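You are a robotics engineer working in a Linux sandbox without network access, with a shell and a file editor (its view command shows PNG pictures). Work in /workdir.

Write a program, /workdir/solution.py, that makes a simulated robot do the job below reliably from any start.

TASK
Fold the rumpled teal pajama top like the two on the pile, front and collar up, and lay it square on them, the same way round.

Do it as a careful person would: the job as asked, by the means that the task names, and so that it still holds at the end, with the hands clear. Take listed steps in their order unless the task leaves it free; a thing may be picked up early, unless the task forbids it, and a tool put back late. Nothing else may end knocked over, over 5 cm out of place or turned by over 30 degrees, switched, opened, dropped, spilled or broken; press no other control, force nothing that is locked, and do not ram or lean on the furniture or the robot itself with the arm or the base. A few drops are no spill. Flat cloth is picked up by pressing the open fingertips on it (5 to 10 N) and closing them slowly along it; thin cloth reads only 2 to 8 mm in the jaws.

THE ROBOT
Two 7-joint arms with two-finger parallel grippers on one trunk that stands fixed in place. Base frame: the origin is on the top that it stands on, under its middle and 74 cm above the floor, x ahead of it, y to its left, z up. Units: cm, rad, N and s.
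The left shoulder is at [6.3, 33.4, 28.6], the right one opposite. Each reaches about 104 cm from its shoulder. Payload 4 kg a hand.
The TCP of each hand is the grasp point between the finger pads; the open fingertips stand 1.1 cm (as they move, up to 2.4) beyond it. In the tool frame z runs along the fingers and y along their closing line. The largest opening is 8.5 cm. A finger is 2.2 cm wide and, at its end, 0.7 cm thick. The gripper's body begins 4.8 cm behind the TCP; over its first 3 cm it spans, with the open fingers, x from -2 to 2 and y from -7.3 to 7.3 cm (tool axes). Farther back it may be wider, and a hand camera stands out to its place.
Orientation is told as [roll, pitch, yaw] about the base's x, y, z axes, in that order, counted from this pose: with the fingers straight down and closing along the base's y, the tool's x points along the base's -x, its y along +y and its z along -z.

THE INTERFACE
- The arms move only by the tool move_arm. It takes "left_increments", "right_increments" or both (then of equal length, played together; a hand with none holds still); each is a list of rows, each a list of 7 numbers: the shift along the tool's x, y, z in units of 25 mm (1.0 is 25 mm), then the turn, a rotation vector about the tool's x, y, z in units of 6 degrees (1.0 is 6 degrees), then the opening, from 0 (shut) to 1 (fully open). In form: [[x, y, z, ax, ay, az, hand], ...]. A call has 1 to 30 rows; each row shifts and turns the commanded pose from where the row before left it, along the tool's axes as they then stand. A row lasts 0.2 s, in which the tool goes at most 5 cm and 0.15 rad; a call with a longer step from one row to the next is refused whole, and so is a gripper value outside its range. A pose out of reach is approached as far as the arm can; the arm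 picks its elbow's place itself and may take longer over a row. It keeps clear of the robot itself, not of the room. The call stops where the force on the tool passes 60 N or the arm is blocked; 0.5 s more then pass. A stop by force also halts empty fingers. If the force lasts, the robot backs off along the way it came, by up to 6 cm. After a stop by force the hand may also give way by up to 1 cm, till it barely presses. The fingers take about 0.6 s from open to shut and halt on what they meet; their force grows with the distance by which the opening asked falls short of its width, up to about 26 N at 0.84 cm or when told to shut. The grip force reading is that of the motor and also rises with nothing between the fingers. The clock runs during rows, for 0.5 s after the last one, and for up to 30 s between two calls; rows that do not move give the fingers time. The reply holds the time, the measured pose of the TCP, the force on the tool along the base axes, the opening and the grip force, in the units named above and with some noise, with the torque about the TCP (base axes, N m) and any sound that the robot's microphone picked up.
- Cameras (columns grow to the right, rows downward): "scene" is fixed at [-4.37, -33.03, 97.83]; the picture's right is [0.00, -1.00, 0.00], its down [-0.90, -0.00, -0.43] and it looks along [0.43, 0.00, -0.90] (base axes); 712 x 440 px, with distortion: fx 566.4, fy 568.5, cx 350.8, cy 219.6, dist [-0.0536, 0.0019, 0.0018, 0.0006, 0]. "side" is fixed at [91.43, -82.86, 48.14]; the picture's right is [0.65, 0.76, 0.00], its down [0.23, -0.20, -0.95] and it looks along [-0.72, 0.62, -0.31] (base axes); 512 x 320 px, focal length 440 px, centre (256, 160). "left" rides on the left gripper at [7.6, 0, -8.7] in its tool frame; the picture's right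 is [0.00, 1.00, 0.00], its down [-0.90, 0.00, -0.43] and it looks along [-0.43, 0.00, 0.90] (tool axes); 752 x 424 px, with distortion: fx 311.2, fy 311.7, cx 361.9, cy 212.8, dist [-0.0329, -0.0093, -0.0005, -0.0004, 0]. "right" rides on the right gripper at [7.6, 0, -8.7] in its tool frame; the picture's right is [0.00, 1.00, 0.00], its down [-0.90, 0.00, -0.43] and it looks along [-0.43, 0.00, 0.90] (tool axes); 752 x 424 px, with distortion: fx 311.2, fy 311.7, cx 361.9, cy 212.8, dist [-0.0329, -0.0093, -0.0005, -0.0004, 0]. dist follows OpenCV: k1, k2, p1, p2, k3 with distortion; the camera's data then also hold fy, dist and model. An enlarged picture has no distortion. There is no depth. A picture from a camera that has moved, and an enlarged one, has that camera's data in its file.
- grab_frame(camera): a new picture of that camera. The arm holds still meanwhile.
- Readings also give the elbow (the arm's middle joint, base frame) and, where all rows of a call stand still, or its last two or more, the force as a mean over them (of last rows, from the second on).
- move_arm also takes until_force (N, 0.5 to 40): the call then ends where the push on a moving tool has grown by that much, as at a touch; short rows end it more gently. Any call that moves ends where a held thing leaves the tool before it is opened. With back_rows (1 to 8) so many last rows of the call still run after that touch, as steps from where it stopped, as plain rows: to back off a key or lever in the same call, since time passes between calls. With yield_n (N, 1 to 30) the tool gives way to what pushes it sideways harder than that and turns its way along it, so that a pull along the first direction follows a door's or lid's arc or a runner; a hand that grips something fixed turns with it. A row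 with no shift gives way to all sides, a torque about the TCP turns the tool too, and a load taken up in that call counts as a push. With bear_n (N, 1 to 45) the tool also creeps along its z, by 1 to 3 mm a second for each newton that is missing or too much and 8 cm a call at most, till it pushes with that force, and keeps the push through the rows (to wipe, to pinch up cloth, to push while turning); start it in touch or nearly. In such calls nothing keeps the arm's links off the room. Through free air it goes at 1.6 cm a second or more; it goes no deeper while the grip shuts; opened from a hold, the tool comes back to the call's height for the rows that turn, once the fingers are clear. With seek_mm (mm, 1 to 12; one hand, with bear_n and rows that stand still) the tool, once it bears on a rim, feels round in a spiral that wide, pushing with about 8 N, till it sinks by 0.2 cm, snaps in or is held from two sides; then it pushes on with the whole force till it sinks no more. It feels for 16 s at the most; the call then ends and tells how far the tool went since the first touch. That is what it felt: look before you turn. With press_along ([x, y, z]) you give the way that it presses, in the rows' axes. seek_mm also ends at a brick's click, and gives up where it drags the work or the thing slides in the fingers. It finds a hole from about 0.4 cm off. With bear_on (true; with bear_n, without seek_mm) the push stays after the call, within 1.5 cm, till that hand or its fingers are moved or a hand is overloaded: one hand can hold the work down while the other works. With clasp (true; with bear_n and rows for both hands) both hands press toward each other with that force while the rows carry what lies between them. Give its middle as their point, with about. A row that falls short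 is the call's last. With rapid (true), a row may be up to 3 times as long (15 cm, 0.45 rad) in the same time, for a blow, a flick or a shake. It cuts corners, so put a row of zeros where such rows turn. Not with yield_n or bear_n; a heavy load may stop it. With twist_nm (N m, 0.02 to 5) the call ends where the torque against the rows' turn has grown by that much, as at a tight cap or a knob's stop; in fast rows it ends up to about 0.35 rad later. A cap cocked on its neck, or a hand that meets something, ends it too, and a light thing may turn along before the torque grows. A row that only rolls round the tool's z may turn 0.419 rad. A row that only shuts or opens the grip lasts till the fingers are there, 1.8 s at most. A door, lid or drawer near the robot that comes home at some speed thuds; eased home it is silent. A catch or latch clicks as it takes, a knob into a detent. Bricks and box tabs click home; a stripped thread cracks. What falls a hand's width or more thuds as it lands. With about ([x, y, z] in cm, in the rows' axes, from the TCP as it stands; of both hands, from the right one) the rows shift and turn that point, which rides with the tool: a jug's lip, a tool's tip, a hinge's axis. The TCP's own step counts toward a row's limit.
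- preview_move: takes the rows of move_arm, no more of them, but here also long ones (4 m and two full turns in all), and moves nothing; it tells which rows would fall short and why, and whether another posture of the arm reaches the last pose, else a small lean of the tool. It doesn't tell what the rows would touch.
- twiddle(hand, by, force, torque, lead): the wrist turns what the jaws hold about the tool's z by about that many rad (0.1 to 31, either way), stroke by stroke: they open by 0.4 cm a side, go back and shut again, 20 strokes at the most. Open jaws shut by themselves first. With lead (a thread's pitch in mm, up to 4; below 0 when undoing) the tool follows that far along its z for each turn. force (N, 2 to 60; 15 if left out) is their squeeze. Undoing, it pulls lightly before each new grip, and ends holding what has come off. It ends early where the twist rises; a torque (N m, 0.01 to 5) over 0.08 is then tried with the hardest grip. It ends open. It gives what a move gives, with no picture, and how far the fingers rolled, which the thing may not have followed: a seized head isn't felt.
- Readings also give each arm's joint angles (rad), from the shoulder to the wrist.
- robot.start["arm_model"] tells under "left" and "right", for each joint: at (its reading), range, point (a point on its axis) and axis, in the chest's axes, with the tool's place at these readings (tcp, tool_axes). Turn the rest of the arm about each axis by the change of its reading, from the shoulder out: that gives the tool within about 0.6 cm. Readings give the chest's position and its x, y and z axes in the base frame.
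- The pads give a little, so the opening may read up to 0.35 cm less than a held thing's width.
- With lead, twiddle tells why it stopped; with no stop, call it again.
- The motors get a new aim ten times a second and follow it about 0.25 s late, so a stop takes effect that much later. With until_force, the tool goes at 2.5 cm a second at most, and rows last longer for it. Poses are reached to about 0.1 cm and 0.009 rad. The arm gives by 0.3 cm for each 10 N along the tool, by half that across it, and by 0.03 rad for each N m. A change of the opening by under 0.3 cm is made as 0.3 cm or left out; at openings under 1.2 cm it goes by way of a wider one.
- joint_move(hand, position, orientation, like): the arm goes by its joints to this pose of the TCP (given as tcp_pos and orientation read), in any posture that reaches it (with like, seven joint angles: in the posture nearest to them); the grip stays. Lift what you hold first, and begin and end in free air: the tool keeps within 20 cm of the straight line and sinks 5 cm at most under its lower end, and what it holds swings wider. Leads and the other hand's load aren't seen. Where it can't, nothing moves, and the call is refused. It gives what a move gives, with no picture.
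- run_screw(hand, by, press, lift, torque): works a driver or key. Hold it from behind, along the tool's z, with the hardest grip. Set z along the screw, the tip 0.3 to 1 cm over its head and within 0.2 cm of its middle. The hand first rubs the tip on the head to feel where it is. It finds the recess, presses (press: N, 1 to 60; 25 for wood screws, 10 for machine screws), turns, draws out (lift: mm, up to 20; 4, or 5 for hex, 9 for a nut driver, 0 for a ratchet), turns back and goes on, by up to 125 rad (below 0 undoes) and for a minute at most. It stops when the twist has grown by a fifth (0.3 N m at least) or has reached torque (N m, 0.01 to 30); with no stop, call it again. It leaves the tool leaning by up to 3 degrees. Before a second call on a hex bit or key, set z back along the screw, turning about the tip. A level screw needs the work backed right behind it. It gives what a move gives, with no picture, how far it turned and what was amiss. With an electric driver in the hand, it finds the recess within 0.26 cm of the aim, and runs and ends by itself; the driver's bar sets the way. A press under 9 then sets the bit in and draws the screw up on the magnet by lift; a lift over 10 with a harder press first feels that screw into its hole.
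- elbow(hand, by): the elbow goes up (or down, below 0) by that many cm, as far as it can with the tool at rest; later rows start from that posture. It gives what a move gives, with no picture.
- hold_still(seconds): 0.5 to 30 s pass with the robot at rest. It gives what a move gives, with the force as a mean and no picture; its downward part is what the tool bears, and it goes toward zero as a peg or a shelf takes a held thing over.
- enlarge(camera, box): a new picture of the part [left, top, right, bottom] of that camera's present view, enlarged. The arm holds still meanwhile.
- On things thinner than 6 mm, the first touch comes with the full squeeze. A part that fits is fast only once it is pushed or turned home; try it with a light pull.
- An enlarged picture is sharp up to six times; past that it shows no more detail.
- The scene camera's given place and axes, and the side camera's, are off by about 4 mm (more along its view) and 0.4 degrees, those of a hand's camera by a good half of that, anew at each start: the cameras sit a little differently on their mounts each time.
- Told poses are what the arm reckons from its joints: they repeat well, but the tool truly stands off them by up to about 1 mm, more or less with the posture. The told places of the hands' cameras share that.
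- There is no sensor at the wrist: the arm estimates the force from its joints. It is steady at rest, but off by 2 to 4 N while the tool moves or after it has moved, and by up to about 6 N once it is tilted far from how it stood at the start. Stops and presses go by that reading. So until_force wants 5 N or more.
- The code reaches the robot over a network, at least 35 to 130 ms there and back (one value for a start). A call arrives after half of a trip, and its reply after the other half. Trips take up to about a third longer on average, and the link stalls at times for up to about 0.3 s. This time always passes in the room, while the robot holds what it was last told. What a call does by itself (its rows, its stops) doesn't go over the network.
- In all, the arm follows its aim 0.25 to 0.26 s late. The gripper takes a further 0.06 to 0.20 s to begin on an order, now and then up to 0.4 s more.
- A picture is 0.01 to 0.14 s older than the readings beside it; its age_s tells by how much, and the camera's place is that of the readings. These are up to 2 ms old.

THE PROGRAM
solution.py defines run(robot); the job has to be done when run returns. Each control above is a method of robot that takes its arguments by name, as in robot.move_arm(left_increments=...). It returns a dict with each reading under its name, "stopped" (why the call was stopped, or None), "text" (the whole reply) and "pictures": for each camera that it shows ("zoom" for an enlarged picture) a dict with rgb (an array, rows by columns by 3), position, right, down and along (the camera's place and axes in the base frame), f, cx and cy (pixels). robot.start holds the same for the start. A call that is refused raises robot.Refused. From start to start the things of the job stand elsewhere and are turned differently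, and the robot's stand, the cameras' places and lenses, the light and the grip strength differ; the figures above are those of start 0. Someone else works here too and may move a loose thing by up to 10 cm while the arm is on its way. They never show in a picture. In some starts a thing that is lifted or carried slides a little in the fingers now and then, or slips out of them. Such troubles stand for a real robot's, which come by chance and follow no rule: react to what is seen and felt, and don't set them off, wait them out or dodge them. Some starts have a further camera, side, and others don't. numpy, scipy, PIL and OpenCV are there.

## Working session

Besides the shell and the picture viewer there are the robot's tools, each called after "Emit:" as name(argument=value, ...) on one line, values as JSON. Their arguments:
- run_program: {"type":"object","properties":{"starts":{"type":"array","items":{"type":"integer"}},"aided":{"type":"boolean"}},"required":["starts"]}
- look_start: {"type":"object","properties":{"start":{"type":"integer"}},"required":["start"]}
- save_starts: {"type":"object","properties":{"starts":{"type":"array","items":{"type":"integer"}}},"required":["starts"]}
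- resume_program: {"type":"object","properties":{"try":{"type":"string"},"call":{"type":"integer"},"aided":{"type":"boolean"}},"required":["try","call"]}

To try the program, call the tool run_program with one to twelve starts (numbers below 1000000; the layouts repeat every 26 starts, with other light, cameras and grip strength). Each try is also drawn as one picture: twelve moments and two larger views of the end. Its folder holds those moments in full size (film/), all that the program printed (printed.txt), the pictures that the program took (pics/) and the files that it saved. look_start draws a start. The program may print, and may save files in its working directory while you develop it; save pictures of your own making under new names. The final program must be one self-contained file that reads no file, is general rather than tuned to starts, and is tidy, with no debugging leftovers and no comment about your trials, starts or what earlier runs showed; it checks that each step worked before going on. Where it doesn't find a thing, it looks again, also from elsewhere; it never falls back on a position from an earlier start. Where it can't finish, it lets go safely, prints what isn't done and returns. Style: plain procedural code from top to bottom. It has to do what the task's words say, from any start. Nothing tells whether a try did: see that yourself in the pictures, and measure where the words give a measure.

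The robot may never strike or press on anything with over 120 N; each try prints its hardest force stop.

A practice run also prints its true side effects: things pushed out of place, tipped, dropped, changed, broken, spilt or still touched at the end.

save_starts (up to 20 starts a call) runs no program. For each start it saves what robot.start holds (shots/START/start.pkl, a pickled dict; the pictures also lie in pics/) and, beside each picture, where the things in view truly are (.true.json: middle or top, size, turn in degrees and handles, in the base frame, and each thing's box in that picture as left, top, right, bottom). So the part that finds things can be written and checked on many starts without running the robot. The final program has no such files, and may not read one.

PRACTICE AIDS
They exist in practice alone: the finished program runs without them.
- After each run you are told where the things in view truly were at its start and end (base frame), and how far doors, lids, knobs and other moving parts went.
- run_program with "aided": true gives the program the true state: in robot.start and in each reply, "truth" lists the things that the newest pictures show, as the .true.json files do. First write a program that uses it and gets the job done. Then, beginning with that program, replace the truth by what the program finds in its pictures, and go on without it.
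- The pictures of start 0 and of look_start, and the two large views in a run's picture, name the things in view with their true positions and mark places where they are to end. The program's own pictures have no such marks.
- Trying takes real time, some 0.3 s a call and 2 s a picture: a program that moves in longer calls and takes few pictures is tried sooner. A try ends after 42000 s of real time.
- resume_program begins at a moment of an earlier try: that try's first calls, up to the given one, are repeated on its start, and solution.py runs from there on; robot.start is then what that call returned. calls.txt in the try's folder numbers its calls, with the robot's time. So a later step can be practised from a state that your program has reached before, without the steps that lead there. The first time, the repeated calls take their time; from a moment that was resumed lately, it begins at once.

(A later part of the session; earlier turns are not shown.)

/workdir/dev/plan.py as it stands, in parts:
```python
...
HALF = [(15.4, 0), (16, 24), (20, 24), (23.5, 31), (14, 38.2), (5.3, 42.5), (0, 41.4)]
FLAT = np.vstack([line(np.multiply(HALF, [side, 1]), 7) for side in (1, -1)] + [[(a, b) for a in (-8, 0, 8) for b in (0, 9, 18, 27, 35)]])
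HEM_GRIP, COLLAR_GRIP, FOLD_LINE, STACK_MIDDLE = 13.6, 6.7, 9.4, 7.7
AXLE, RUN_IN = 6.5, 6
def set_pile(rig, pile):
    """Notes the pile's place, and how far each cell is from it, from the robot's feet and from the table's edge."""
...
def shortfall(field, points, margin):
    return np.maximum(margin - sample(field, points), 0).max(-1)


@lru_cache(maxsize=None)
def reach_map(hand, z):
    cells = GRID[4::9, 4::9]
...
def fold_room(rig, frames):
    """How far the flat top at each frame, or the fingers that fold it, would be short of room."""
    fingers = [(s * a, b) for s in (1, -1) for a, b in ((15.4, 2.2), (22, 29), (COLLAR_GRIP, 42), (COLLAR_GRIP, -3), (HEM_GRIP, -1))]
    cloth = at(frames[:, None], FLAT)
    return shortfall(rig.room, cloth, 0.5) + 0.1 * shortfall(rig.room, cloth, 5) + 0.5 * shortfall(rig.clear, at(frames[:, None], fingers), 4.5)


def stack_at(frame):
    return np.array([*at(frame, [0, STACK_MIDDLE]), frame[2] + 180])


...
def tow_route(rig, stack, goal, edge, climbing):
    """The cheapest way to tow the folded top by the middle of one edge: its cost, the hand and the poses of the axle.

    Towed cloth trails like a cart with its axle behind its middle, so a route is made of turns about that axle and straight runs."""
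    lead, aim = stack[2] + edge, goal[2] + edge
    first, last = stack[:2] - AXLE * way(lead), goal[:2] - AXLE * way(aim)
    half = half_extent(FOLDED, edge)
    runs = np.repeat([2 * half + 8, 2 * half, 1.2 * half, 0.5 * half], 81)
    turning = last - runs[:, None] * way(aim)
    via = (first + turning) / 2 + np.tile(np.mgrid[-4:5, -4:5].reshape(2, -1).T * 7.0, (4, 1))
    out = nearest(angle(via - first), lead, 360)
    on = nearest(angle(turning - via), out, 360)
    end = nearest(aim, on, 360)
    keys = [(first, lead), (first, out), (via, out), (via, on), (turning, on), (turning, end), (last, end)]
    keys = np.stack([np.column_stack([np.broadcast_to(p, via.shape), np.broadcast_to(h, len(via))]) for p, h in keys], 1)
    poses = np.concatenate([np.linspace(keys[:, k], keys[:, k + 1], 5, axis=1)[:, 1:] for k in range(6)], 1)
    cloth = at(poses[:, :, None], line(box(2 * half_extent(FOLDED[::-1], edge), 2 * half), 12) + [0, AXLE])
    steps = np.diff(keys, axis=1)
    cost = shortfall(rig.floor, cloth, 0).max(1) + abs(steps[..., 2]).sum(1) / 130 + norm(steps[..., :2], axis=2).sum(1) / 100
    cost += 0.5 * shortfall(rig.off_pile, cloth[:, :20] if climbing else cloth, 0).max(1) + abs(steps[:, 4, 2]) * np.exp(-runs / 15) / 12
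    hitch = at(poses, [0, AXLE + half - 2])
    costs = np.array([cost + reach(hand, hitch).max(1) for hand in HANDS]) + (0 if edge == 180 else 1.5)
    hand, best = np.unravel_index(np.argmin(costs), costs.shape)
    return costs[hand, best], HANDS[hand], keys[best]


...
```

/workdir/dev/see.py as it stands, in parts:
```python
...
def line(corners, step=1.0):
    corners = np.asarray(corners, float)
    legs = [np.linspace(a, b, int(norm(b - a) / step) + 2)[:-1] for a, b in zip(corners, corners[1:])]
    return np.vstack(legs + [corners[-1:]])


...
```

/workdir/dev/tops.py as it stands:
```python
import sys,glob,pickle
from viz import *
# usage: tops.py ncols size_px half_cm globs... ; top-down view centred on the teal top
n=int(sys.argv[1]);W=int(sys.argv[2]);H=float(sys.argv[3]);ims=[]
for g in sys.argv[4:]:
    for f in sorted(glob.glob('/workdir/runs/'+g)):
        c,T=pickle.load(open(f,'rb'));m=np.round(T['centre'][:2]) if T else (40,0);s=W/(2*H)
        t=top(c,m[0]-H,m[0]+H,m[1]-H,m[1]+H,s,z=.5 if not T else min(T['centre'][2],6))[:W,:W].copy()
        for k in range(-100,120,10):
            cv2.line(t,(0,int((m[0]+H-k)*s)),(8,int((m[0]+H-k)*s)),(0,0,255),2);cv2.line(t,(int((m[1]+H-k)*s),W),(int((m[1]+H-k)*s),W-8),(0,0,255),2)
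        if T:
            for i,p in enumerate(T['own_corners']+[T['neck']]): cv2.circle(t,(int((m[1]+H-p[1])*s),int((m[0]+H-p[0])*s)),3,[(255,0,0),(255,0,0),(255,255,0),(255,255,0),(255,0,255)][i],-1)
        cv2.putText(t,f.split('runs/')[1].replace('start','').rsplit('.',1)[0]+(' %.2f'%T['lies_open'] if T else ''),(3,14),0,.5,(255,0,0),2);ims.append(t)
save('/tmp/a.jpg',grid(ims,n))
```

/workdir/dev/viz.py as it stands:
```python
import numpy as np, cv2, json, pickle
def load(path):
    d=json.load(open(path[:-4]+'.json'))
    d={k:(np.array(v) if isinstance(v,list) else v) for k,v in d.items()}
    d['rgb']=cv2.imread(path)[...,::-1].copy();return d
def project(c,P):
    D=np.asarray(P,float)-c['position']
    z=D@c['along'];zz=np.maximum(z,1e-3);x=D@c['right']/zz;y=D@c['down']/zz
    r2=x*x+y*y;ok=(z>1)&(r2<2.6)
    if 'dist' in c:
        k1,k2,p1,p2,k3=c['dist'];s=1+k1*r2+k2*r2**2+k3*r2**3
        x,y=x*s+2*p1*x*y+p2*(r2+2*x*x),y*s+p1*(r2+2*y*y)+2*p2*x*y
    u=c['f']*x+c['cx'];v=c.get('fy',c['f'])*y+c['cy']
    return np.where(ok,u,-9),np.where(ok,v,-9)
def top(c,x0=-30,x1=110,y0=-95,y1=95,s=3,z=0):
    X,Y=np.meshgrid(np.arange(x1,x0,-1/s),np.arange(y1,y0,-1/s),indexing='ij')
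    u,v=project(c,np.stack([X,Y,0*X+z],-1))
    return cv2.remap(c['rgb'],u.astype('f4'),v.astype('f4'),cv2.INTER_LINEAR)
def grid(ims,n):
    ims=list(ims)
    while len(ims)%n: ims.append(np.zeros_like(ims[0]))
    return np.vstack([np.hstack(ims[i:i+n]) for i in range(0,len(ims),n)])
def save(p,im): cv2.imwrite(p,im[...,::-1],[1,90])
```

View /tmp/a.jpg

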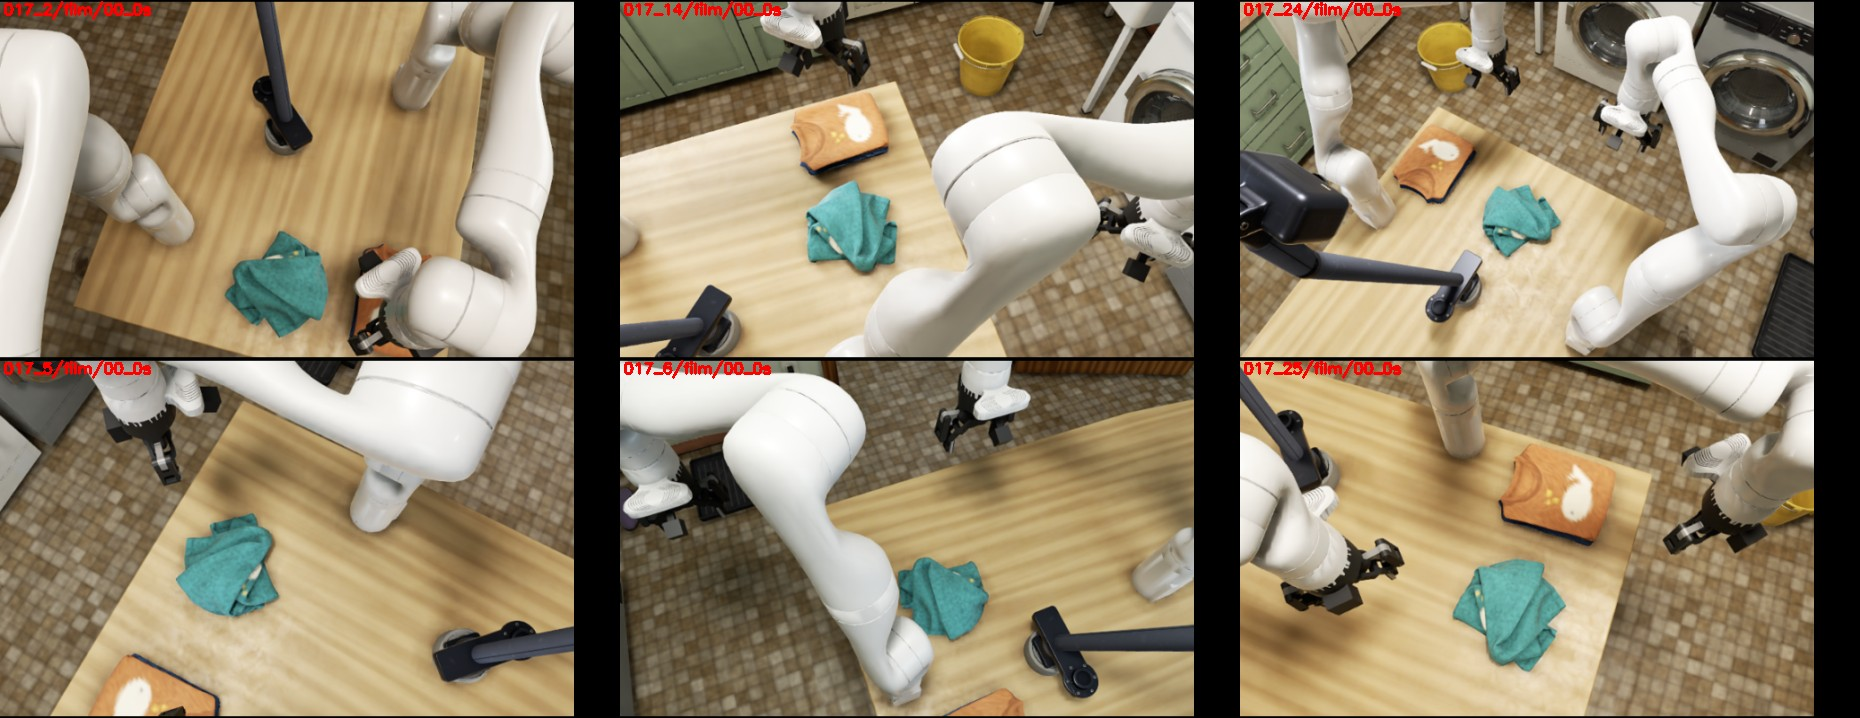

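```bash
cd /workdir/dev; python3 - <<'E'
s=open('plan.py').read()
s=s.replace('''FLAT = np.vstack([line(np.multiply(HALF, [side, 1]), 7) for side in (1, -1)] + [[(a, b) for a in (-8, 0, 8) for b in (0, 9, 18, 27, 35)]])''',
'''FLAT = line(np.vstack([HALF, np.multiply(HALF[::-1], [-1, 1]), HALF[:1]]), 6)''')
s=s.replace('''@lru_cache(maxsize=None)
def reach_map''','''def over_feet(frames, middle, size):
    """How deep the robot's feet would stand in a rectangle of each frame."""
    away = np.array(FEET) - at(frames, [0, middle])[..., None, :]
    across, along = (abs(np.sum(away * way(frames[..., None, 2] - turn), -1)) for turn in (90, 0))
    return np.maximum(np.minimum(size[0] / 2 - across, size[1] / 2 - along) + 4, 0).max(-1)


@lru_cache(maxsize=None)
def reach_map''')
s=s.replace('''    return shortfall(rig.room, cloth, 0.5) + 0.1 * shortfall(rig.room, cloth, 5) + 0.5 * shortfall(rig.clear, at(frames[:, None], fingers), 4.5)''',
'''    cost = shortfall(rig.room, cloth, 0.5) + 0.1 * shortfall(rig.room, cloth, 5) + over_feet(frames, 20, (30, 40))
    return cost + 0.5 * shortfall(rig.clear, at(frames[:, None], fingers), 4.5)''')
s=s.replace('''    cost = shortfall(rig.floor, cloth, 0).max(1) + abs''','''    cost = (shortfall(rig.floor, cloth, 0) + over_feet(poses, AXLE, (20, 20))).max(1) + abs''')
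open('plan.py','w').write(s)
E
python3 t8.py
```

```text
0 1 cost 3.2 [  42.4   34.3 -100. ] room 0.0 fold 1.2 lay 0.2 tow 3.5 ('right', 180) [260.  255.5 255.5 255.5 255.5 271.  271. ] 5.5s
0 -1 cost 1.2 [  60.2   16.8 -160. ] room 0.0 fold 0.7 lay 0.0 tow 1.1 ('right', 180) [200.  249.7 249.7 249.7 249.7 271.  271. ] 4.2s
10 1 cost 1.6 [  46.8   36.2 -110. ] room 0.0 fold 1.3 lay 0.3 tow 1.1 ('right', 180) [250.  286.6 286.6 286.6 286.6 271.  271. ] 3.1s
10 -1 cost 1.5 [  54.    27.1 -150. ] room 0.1 fold 1.2 lay 0.0 tow 0.9 ('right', 180) [210.  265.1 265.1 265.1 265.1 271.  271. ] 3.2s
1 1 cost 2.4 [ 26.9  16.  -60. ] room 0.0 fold 1.2 lay 1.0 tow 1.8 ('right', 180) [300.  339.7 339.7 322.3 322.3 316.  316. ] 4.1s
1 -1 cost 1.8 [  53.1    4.  -120. ] room 0.0 fold 0.7 lay 0.5 tow 1.7 ('right', 180) [240.  301.1 301.1 301.1 301.1 316.  316. ] 4.0s
2 1 cost 10.9 [ 26.9  18.  -60. ] room 3.3 fold 0.8 lay 1.0 tow 4.9 ('left', 180) [300.  320.5 320.5 320.5 320.5 316.  316. ] 5.5s
2 -1 cost 10.4 [  -8.9   24.  -120. ] room 0.4 fold 4.6 lay 2.3 tow 8.8 ('right', -90) [-30.  -77.8 -77.8 -23.4 -23.4  46.   46. ] 5.5s
14 1 cost 8.4 [ 32.9 -22.   60. ] room 1.9 fold 0.7 lay 1.0 tow 5.5 ('left', -90) [150.  214.2 214.2  84.8  84.8  46.   46. ] 5.6s
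14 -1 cost 8.8 [ 32.9 -22.   60. ] room 1.9 fold 0.7 lay 1.8 tow 5.5 ('left', -90) [150.  214.2 214.2  84.8  84.8  46.   46. ] 5.2s
5 1 cost 6.6 [ 41.1 -32.  120. ] room 0.7 fold 2.5 lay 1.3 tow 4.7 ('left', 180) [480.  479.8 479.8 311.5 311.5 316.  316. ] 5.0s
5 -1 cost 6.9 [ 28.   12.3 -90. ] room 0.3 fold 5.8 lay 1.2 tow 3.9 ('right', 180) [270.  254.  254.  309.6 309.6 316.  316. ] 5.3s
4 1 cost 3.0 [ 21.7 -16.4  10. ] room 0.0 fold 0.8 lay 0.8 tow 3.1 ('right', -90) [100.   91.3  91.3  91.3  91.3  91.   91. ] 5.1s
4 -1 cost 2.9 [ 48.8 -28.2 110. ] room 0.0 fold 0.8 lay 0.2 tow 3.4 ('left', -90) [200.  70.  70.  70.  70.  91.  91.] 4.9s
23 1 cost 3.0 [ 42.4 -32.3 100. ] room 0.2 fold 1.2 lay 0.3 tow 2.7 ('left', -90) [190.   97.1  97.1  90.9  90.9  91.   91. ] 5.1s
23 -1 cost 2.8 [ 44.8 -30.2 110. ] room 0.1 fold 1.2 lay 0.2 tow 2.8 ('left', -90) [200.  141.8 141.8  92.5  92.5  91.   91. ] 4.4s
24 1 cost 11.4 [-20.4 -14.3  80. ] room 0.6 fold 6.5 lay 2.8 tow 7.8 ('right', -90) [170.  338.6 338.6 452.7 452.7 451.  451. ] 5.2s
24 -1 cost 11.9 [-20.4 -36.3  80. ] room 1.7 fold 5.3 lay 0.8 tow 7.7 ('right', -90) [170.  103.1 103.1  25.   25.   91.   91. ] 5.3s
15 1 cost 3.5 [19.7 20.   0. ] room 0.0 fold 1.2 lay 1.2 tow 3.3 ('left', 180) [360.  405.3 405.3 406.1 406.1 406.  406. ] 5.7s
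15 -1 cost 3.5 [  58.    25.1 -150. ] room 0.0 fold 0.9 lay 0.0 tow 4.4 ('left', -90) [ -60.  -128.2 -128.2 -220.3 -220.3 -224.  -224. ] 5.4s
25 1 cost 3.1 [17.7  4.   0. ] room 0.0 fold 1.1 lay 0.7 tow 3.2 ('left', 180) [360.  405.1 405.1 405.1 405.1 406.  406. ] 5.4s
25 -1 cost 2.7 [ 59.5  -9.8 130. ] room 0.0 fold 0.8 lay 0.2 tow 3.2 ('left', -90) [220.  108.6 108.6 136.3 136.3 136.  136. ] 4.8s
6 1 cost 5.6 [ 34.4 -38.3 100. ] room 0.2 fold 2.7 lay 0.4 tow 5.3 ('right', 180) [460.  565.2 565.2 463.3 463.3 451.  451. ] 5.6s
6 -1 cost 5.9 [ 34.4 -38.3 100. ] room 0.2 fold 2.7 lay 1.0 tow 5.3 ('right', 180) [460.  565.2 565.2 463.3 463.3 451.  451. ] 5.7s
```

View /tmp/a.jpg

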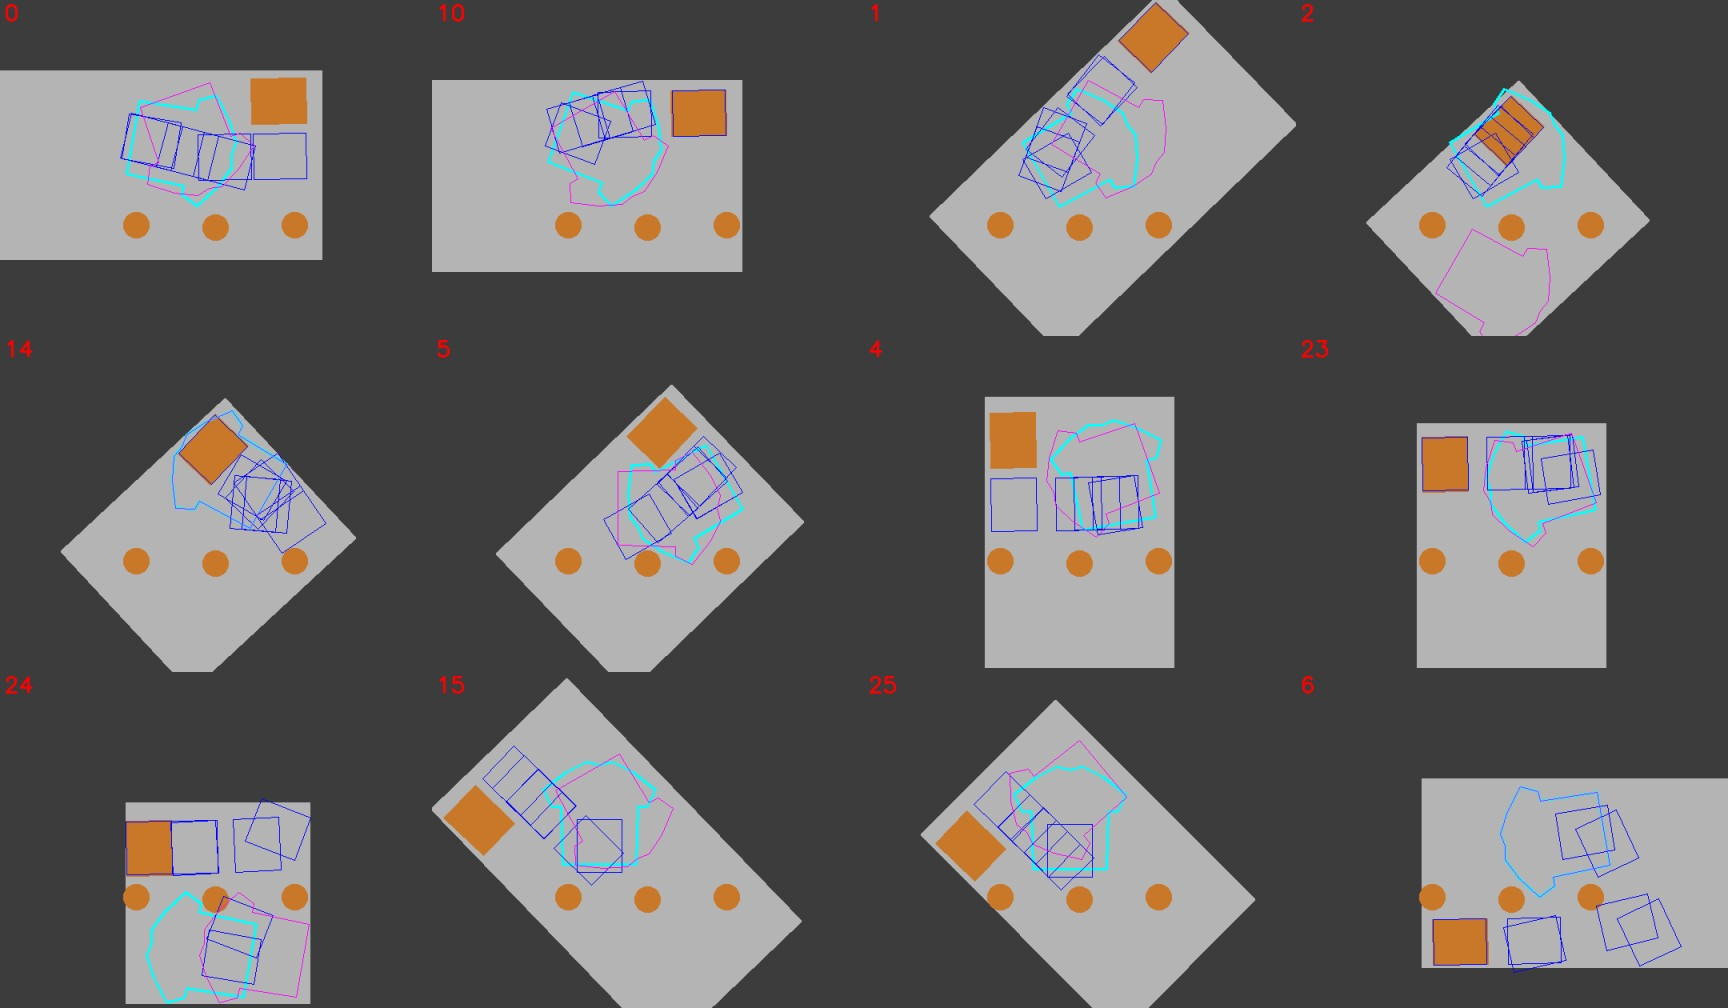

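```bash
cd /workdir/dev; python3 - <<'E'
s=open('plan.py').read()
s=s.replace('''FLAT = line(np.vstack([HALF, np.multiply(HALF[::-1], [-1, 1]), HALF[:1]]), 6)''','''FLAT = np.vstack([line(np.vstack([HALF, np.multiply(HALF[::-1], [-1, 1]), HALF[:1]]), 7), [(a, b) for a in (-6, 6) for b in (10, 20, 30)]])''')
open('plan.py','w').write(s)
E
cat > t9.py <<'E'
import pickle
from plan import *
np.set_printoptions(suppress=True,linewidth=200,precision=1)
W=pickle.load(open('worlds.pkl','rb'))
for s,flat in ((0,[42.4,34.3,-100]),(15,[19.7,20,0]),(25,[17.7,4,0]),(23,[42.4,-32.3,100])):
    T,F=W[s];rig=SimpleNamespace(table=T);set_pile(rig,F);S=stack_at(np.array(flat,float));print(s,F,S)
    for e in (180,90,-90):
        c,h,k=tow_route(rig,S,F,e,True);print(e,round(c,2),h,k.ravel())
E
python3 t9.py
```

```text
0 [ 57.7 -26.4  91. ] [41.1 26.7 80. ]
180 3.71 left [ 42.2  33.1 260.   42.2  33.1 413.2  49.6  43.1 413.2  49.6  43.1 283.   57.   11.  283.   57.   11.  271.   57.6 -19.9 271. ]
90 27.43 right [ 47.5  25.6 170.   47.5  25.6 298.3  65.2  -7.3 298.3  65.2  -7.3 281.2  68.9 -26.2 281.2  68.9 -26.2 181.   64.2 -26.3 181. ]
-90 6.93 right [  34.7   27.8  -10.    34.7   27.8 -102.4   22.5  -27.6 -102.4   22.5  -27.6   17.8   24.3  -27.    17.8   24.3  -27.     1.    51.2  -26.5    1. ]
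15 [ 37.9  70.1 226. ] [ 27.4  20.  180. ]
180 8.64 left [ 20.9  20.  360.   20.9  20.  457.6  18.2  40.7 457.6  18.2  40.7 421.4  29.4  61.3 421.4  29.4  61.3 406.   33.4  65.4 406. ]
90 30.15 left [ 27.4  26.5 270.   27.4  26.5 136.6   7.6  45.2 136.6   7.6  45.2  55.8  29.8  77.9  55.8  29.8  77.9 -44.   33.2  74.6 -44. ]
-90 4.35 left [ 27.4  13.5  90.   27.4  13.5  31.8  65.7  37.2  31.8  65.7  37.2 111.1  61.9  46.9 111.1  61.9  46.9 136.   42.6  65.6 136. ]
25 [ 27.3  45.3 226. ] [ 25.4   4.  180. ]
180 14.38 right [ 18.9   4.  360.   18.9   4.  533.5  -8.1   7.1 533.5  -8.1   7.1 408.7   6.9  24.2 408.7   6.9  24.2 406.   22.8  40.6 406. ]
90 32.3 left [ 25.4  10.5 270.   25.4  10.5 105.9  15.3  45.8 105.9  15.3  45.8  61.8  19.2  53.1  61.8  19.2  53.1 -44.   22.6  49.8 -44. ]
-90 3.94 left [ 25.4  -2.5  90.   25.4  -2.5  19.9  59.4   9.8  19.9  59.4   9.8 123.2  51.3  22.1 123.2  51.3  22.1 136.   32.   40.8 136. ]
23 [ 46.4  27.7 181. ] [ 41.1 -24.7 280. ]
180 13.64 left [ 42.2 -31.1 460.   42.2 -31.1 460.9  31.2  26.2 460.9  31.2  26.2 383.5  34.2  27.5 383.5  34.2  27.5 361.   39.9  27.6 361. ]
90 29.96 left [ 34.7 -25.8 370.   34.7 -25.8 457.8  26.4  34.5 457.8  26.4  34.5 372.5  46.2  38.9 372.5  46.2  38.9 271.   46.3  34.2 271. ]
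-90 2.71 left [ 47.5 -23.6 190.   47.5 -23.6  97.   47.2 -21.6  97.   47.2 -21.6  90.9  47.   -5.7  90.9  47.   -5.7  91.   46.5  21.2  91. ]
```

```bash
cd /workdir/runs; cat 017_start0/solution.py; echo ------; cat 009_start1/solution.py; echo -----; cat 010_start18/solution.py; echo ----; cat 014_start18/solution.py; echo ----; cat 015_start18/solution.py; cat ../dev/lay.py
```

```text
import sys; sys.path.insert(0,'/workdir/dev')
from core import *
from dbg import *
def run(robot):
    robot=Spy(robot);r=robot.start
    rig=SimpleNamespace(robot=robot,reply=r,pose={h:read_pose(r,h,8.5) for h in HANDS})
    at=lambda h,a,d:SHOULDER[h][:2]+way(a if h=='left' else -a)*d
    order=sorted(HANDS,key=lambda h:-abs(rig.pose[h][1]))
    for h in order: swing(rig,h,view_pose(h,at(h,45,58),52))
    for h in HANDS: robot.grab_frame(camera=h)
    for h in HANDS:
        for a,d in ((-5,66),(-45,42)):
            swing(rig,h,view_pose(h,at(h,a,d),52));robot.grab_frame(camera=h)
        swing(rig,h,view_pose(h,at(h,45,58),52))
    if startno()%26==6:
        for a in (120,170,-150):
            swing(rig,'left',view_pose('left',at('left',a,30),52));robot.grab_frame(camera='left')
    if robot.pile:
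        p=np.array(robot.pile['centre'][:2]);h='left' if p[1]>0 else 'right'
        swing(rig,h,view_pose(h,p,45));robot.grab_frame(camera=h)
    pickle.dump(robot.pile,open('pile.pkl','wb'))
------
import sys; sys.path.insert(0,'/workdir/dev')
from lib import *
def two_lay(b,pa,pb,ra,rb,width,L,d,endmid,extra,ridge_along=True):
    """pinch pa (left) and pb (right), lay along d"""
    turn=near(ang(perp(d))-ang(pa-pb),0,180);u=dirn(ang(pa-pb)+turn)
    if u[1]<0: u=-u;turn=near(turn+180,0,360)
    yl,yr=yawfor('left',pa,ra,turn),yawfor('right',pb,rb,turn)
    pinch(b,{'left':(pa,yl),'right':(pb,yr)})
    yl2=near(ang(u)+(0 if ridge_along else 90),yl+turn);yr2=near(ang(u)+(0 if ridge_along else 90),yr+turn)
    b.move(left=[dict(d=[0,0,12])]+layway(endmid+u*width/2,d,L,extra,yaw=yl2)[:2],right=[dict(d=[0,0,12])]+layway(endmid-u*width/2,d,L,extra,yaw=yr2)[:2],tag='hang')
    b.pic('side','hang2');b.pic('scene','hang2')
    b.move(left=layway(endmid+u*width/2,d,L,extra)[2:]+letgo(),right=layway(endmid-u*width/2,d,L,extra)[2:]+letgo(),tag='lay')
def run(robot):
    b=Bot(robot);T=b.shirt();f,th=heap_frame(T);s=startno()
    v=[1,3,7,8,11,13,18,21,22,27,29,33].index(s)
    home(b)
    if v<6:
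        p=f((29.4,-15.8));out=th+100;tw=[0,60,120,180,240,300][v]
        yaw=yawfor('right',p,out);pinch(b,{'right':(p,yaw)})
        d=dirn(-25);y2=near(yaw-out+ang(d)+tw,190,360)
        b.move(right=[dict(d=[0,0,15])]+layway((68,-25),d,43,8,yaw=y2)+letgo(),left=dict(s=viewpose('left',(30,70))),tag='trail')
        look(b,(45,-12),'trail');T=b.shirt();K=A(T['own_corners'])[:,:2];c=A(T['centre'][:2])
        i,j=(0,1) if K[0][1]>K[1][1] else (1,0)
        pa,pb=K[i]+unit(c-K[i])*1.5,K[j]+unit(c-K[j])*1.5
        if norm(pa-pb)<15: return
        d=dirn(160);two_lay(b,pa,pb,ang(c-K[i]),ang(c-K[j]),28,42,d,A(28,-5),8,v%2==0)
    else:
        p=f((19.2,-29.3));out=th+205;tw=[0,60,120,180,240,300][v-6]
        yaw=yawfor('right',p,out);pinch(b,{'right':(p,yaw)})
        d=dirn(-70);y2=near(yaw-out+ang(d)+tw,190,360)
        b.move(right=[dict(d=[0,0,15])]+layway((50,-42),d,51,8,yaw=y2,zend=3),left=dict(s=viewpose('left',(30,70))),tag='trail')
        b.jmove('left',viewpose('left',(38,-8)));b.pic('left','trail');T=b.shirt();K=A(T['own_corners'])[:,:2];c=A(T['centre'][:2])
        k=1 if v%2 else 2;p=K[k]+unit(c-K[k])*1.5
        pinch(b,{'left':(p,yawfor('left',p,ang(c-K[k])))})
        d=dirn(160);u=dirn(70);w=46;L=30 if k==1 else 34;e=A(31,-4)
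        yl=near(70,b.cmd['left'][3]);yr=near(70,b.cmd['right'][3])
        b.move(left=[dict(d=[0,0,12])]+layway(e+u*w/2,d,L,8,yaw=yl)+letgo(),right=[dict(d=[0,0,12])]+layway(e-u*w/2,d,L,8,yaw=yr)+letgo(),tag='diag')
        look(b,(45,-10),'diag');T=b.shirt();e,F,sg=frame_from(T,[2,3,4]);b.say('frame',e)
        if e>3: return
        pa,pb=F(14,36.8),F(-14,36.8)
        if pa[1]<pb[1]: pa,pb=pb,pa
        two_lay(b,pa,pb,F.hd+90,F.hd+90,27.5,38,dirn(160),A(30,-6),8)
    look(b,(45,-12),'flat')
-----
import sys; sys.path.insert(0,'/workdir/dev')
from lib import *
def snap(b,name):
    for c in ('side','scene'):
        try: b.pic(c,name)
        except b.robot.Refused: pass
def fold(b,G,lineo,linen,H=.45,zend=1.5,tag='fold',z0=0,snapit=False):
    """G: hand->(point, ridge); mirror about the line"""
    pinch(b,{h:(p,yawfor(h,p,r)) for h,(p,r) in G.items()},z0=z0)
    W={}
    for h,(p,r) in G.items():
        d=(p-lineo)@linen;q=p-2*d*linen
        W[h]=arc(p,q,.5,zend,abs(d)*H*2*.8)
    b.move(**{h:w+letgo() for h,w in W.items()},tag=tag)
def run(robot):
    b=Bot(robot);b.pic('right');T=b.shirt();K=A(T['own_corners'])[:,:2]
    i,j=(0,1) if K[0][1]>K[1][1] else (1,0)
    u=unit(K[i]-K[j]);v=perp(u)
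    if v@(A(T['centre'][:2])-K[i])<0: v=-v
    pa,pb=K[i]-u*1.2+v*1.2,K[j]+u*1.2+v*1.2;w=norm(pa-pb);b.say('w',w)
    d=dirn(150);u2=dirn(60);e=A(24,-4);turn=60-ang(u)
    yl,yr=yawfor('left',pa,ang(u),turn),yawfor('right',pb,ang(u),turn)
    pinch(b,{'left':(pa,yl),'right':(pb,yr)})
    L=41;WL=layway(e+u2*w/2,d,L,6,yaw=yl+turn);WR=layway(e-u2*w/2,d,L,6,yaw=yr+turn)
    b.move(left=[dict(d=[0,0,20])]+WL[:2],right=[dict(d=[0,0,20])]+WR[:2],tag='hang');snap(b,'hang')
    b.move(left=WL[2:]+letgo(),right=WR[2:]+letgo(),tag='lay')
    look(b,(48,-15),'flat');T=b.shirt();K=A(T['own_corners'])[:,:2]
    err,F,sg=frame_from(T,[0,1,2,3,4]);b.say('frame',err,F.o,F.hd)
    if err>3.5: return
    for s in (1,-1):
        cuff=max(K[2:],key=lambda p:s*(p@F.ex));cp=cuff-s*F.ex*1.8-F.ey*1.
        fold(b,{'left':(F(s*13.7,2),F.hd),'right':(cp,F.hd)},F(s*9.3,0),F.ex,tag='side')
        look(b,(48,-15),'side')
    G={'left':(F(-6.8,2),F.hd+90),'right':(F(6.8,2),F.hd+90)}
    W={};V={};X={}
    for h,(p,r) in G.items():
        l=F.ex*(20 if h=='left' else -20);y=yawfor(h,p,r);q=p+F.ey*2*(19.6-2)
        W[h]=[dict(s=[*p,8,y,*l,3])]
        V[h]=[dict(z=1.6,n=2),dict(z=.55,n=2),dict(g=0,n=3,ramp=True,d=[0,0,.04]),dict(d=[0,0,.02],n=1)]
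        X[h]=[dict(w,base=l) for w in arc(p,q,.6,2.2,14)]+letgo()
    b.move(**W,tag='over');b.move(**V,tag='pinch');b.move(**X,tag='cross')
    look(b,(48,-15),'cross')
    pile=max((t for t in b.truth if t['name'].startswith('folded')),key=lambda t:t['centre'][2]);b.say(pile)
    P=Fr(pile['centre'][:2],pile['yaw']+90)
    p=F(0,22);y=yawfor('right',p,F.hd+90);turn=near(P.hd+90,y)-y
    pinch(b,{'right':(p,y)},gap=3.5,z0=.3)
    end=P(0,-11.45+2.4);Lh=21;s0=end+P.ey*(Lh+3)
    b.move(right=[dict(p=[*F(0,26),12]),dict(p=[*F(0,38),Lh+6]),dict(p=[*s0,Lh+6.5],yaw=y+turn),dict(n=2,d=[0,0,.1])],tag='carry');snap(b,'carry')
    b.move(right=[dict(p=[*(s0-P.ey*6),Lh]),dict(p=[*(end+P.ey*2),8]),dict(p=[*end,6])]+letgo(),tag='put')
    look(b,(75,-28),'end',h='right',height=45)
----
import sys; sys.path.insert(0,'/workdir/dev')
from exp import *
def run(robot):
    robot,rig=begin(robot)
    robot.grab_frame(camera='right');T=robot.shirt()
    err,F,sg=lib.frame_from(T,[0,1,4]);F.o=F(-.3,-.9)
    for s in (-1,1):
        K=A(robot.shirt()['own_corners'])[:,:2];idx=3 if s==1 else 2
        cn=unit(-s*F.ex*.84+F.ey*.54) if s==1 else F.ex
        ce=K[idx]-cn*.7+(unit(-s*F.ex*.54-F.ey*.84)*2.5 if s==1 else -F.ey*2)
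        he=F(s*15.5,2.2)
        pinch(rig,{'left':(he,-s*F.ex),'right':(ce,cn)},mode=1,depth=2.3)
        W={}
        for h,q,dy,H in (('left',F(s*5.3,2.2),0,3.5),('right',F(s*.3,30.5),60 if s==1 else -30,8)):
            w=arc(rig.pose[h],q,1.4,H,dy);W[h]=w+letgo(w[-1],-s*F.ex)
        glide(rig,W)
        look(rig,(50,-15))
    K=A(robot.shirt()['own_corners'])[:,:2];b0=(K[:2].mean(0)-F.o)@F.ey-.3;robot.say('b0',b0)
    pinch(rig,{'left':(F(-6.5,b0),F.ey),'right':(F(6.5,b0),F.ey)},z0=.1,depth=2.3,mode=1)
    W={}
    for h in HANDS:
        P=rig.pose[h];d=36.8-(P[:2]-F.o)@F.ey
        w=arc(P,P[:2]+d*F.ey,2.2,14);W[h]=w+letgo(w[-1],F.ey)
    glide(rig,W)
    look(rig,(58,-20));aimcam(rig,'left',(62,-2,38),(88,-35,10))
    P=lib.Fr([84.2,-30.8],136);N=A(robot.shirt()['neck'][:2])
    pinch(rig,{'right':(N,-F.ey)},depth=5,gap=4.5,z0=.05,turn=-20)
    y=rig.pose['right'][3];y2=y+nearest(P.hd-F.hd-180,0,360)
    end=P(0,10.35-5);Lh=17;s0=end-P.ey*(Lh+3);p=rig.pose['right'][:2]
    glide(rig,{'right':[A(*(p-F.ey*2),8,y,0),A(*(p-F.ey*8),16,y,0),A(*(p-F.ey*15),Lh+7,y,0),A(*s0,Lh+7.5,y2,0)]},step=3)
    snap(rig,0)
    e=A(*end,5.8,y2,0)
    glide(rig,{'right':[A(*(s0+P.ey*2),Lh+4.5,y2,0),A(*(s0+P.ey*9),Lh-1,y2,0)]},step=3);snap(rig,0)
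    glide(rig,{'right':[A(*(end-P.ey*2),8,y2,0),e]+letgo(e,P.ey)},step=3)
    look(rig,(82,-30),height=42)
----
import sys; sys.path.insert(0,'/workdir/dev')
from exp import *
def run(robot):
    robot,rig=begin(robot)
    robot.grab_frame(camera='right');T=robot.shirt()
    N=A(T['neck'][:2]);F=lib.Fr(N,-28.7);F.o=F(0,-41.4)
    pinch(rig,{'left':(F(-6.7,41.9),-F.ey),'right':(F(6.7,41.9),-F.ey)},z0=.05,depth=3.2,gap=3.5)
    W={}
    for h in HANDS:
        P=rig.pose[h];d=(P[:2]-F.o)@F.ey-2.2
        w=arc(P,P[:2]-d*F.ey,1.8,14,n=8);W[h]=w+letgo(w[-1],-F.ey)
    glide(rig,W)
    look(rig,(40,-10));aimcam(rig,'left',(62,12,38),(78,-28,-8))
    P=lib.Fr([84.2,-30.8],136);N=A(robot.shirt()['neck'][:2]);E=N+F.ey*21.4
    pinch(rig,{'right':(E,-F.ey)},depth=3,gap=4,z0=.1)
    p=rig.pose['right'][:2];y=rig.pose['right'][3]
    end=P(0,-11.45+2.5);path=poly([p,P(0,30),end]);hd=trailer(path,p-F.ey*15,15)
    b=(path-P.o)@P.ey;z=np.interp(-b,[-26,-15,-6,2,9],[2.5,9,9,6.5,5.4])
    W=[A(*q,zz,y+a-F.hd,0) for q,zz,a in zip(path,z,hd)]
    k=np.argmax(b<14);glide(rig,{'right':W[:k+1]});snap(rig,0)
    k2=np.argmax(b<3);glide(rig,{'right':W[k+1:k2+1]});snap(rig,0)
    glide(rig,{'right':W[k2+1:]+letgo(W[-1],-P.ey,2)})
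    look(rig,(82,-30),height=42)
import json,glob
from viz import *
ims=[]
for s in [0,1,2,4,5,6,9,10,12,14,15,16,17,19,20,23,24,25,7,18]:
    T={}
    for f in glob.glob(f'../shots/{s}/pics/*.true.json'):
        for t in json.load(open(f))['things']:
            if t['name'].startswith('teal'): T['heap']=t
            elif t['name'].startswith('folded') and t['centre'][2]>2: T['pile']=t
    c=load(f'../shots/{s}/pics/000_scene.png');S=1.8
    im=top(c,-40,110,-85,95,S)
    for cam in ('left','right'):
        b=top(load(f'../shots/{s}/pics/000_{cam}.png'),-40,110,-85,95,S);m=im.sum(2)==0;im[m]=b[m]
    px=lambda p:(int((95-p[1])*S),int((110-p[0])*S))
    for p in ((6,33),(6,-33),(5,0)): cv2.circle(im,px(p),10,(255,0,0),2)
    if 'pile' in T:
        p=np.array(T['pile']['centre'][:2]);a=np.radians(T['pile']['yaw']+90);cv2.arrowedLine(im,px(p),px(p+20*np.array([np.cos(a),np.sin(a)])),(0,0,255),2)
    print(s,T.get('pile',{}).get('centre'),T.get('pile',{}).get('yaw'),T.get('heap',{}).get('centre'))
    cv2.putText(im,str(s),(3,20),0,.7,(255,0,255),2);ims.append(im[:270,:324])
save('/tmp/a.jpg',grid(ims,5))
```

```bash
cd /workdir/dev; python3 tops.py 6 310 36 '009_start*/p*.pkl' '010_start18/p*_right.pkl'; ls ../runs/009_start1 ../runs/010_start18
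```

```text
../runs/009_start1:
calls.txt
film
film.png
log.txt
p01_trail.pkl
pics
printed.txt
solution.py

../runs/010_start18:
calls.txt
film
film.png
log.txt
p01_hang.pkl
p02_hang.pkl
p03_flat.pkl
pics
printed.txt
solution.py
```

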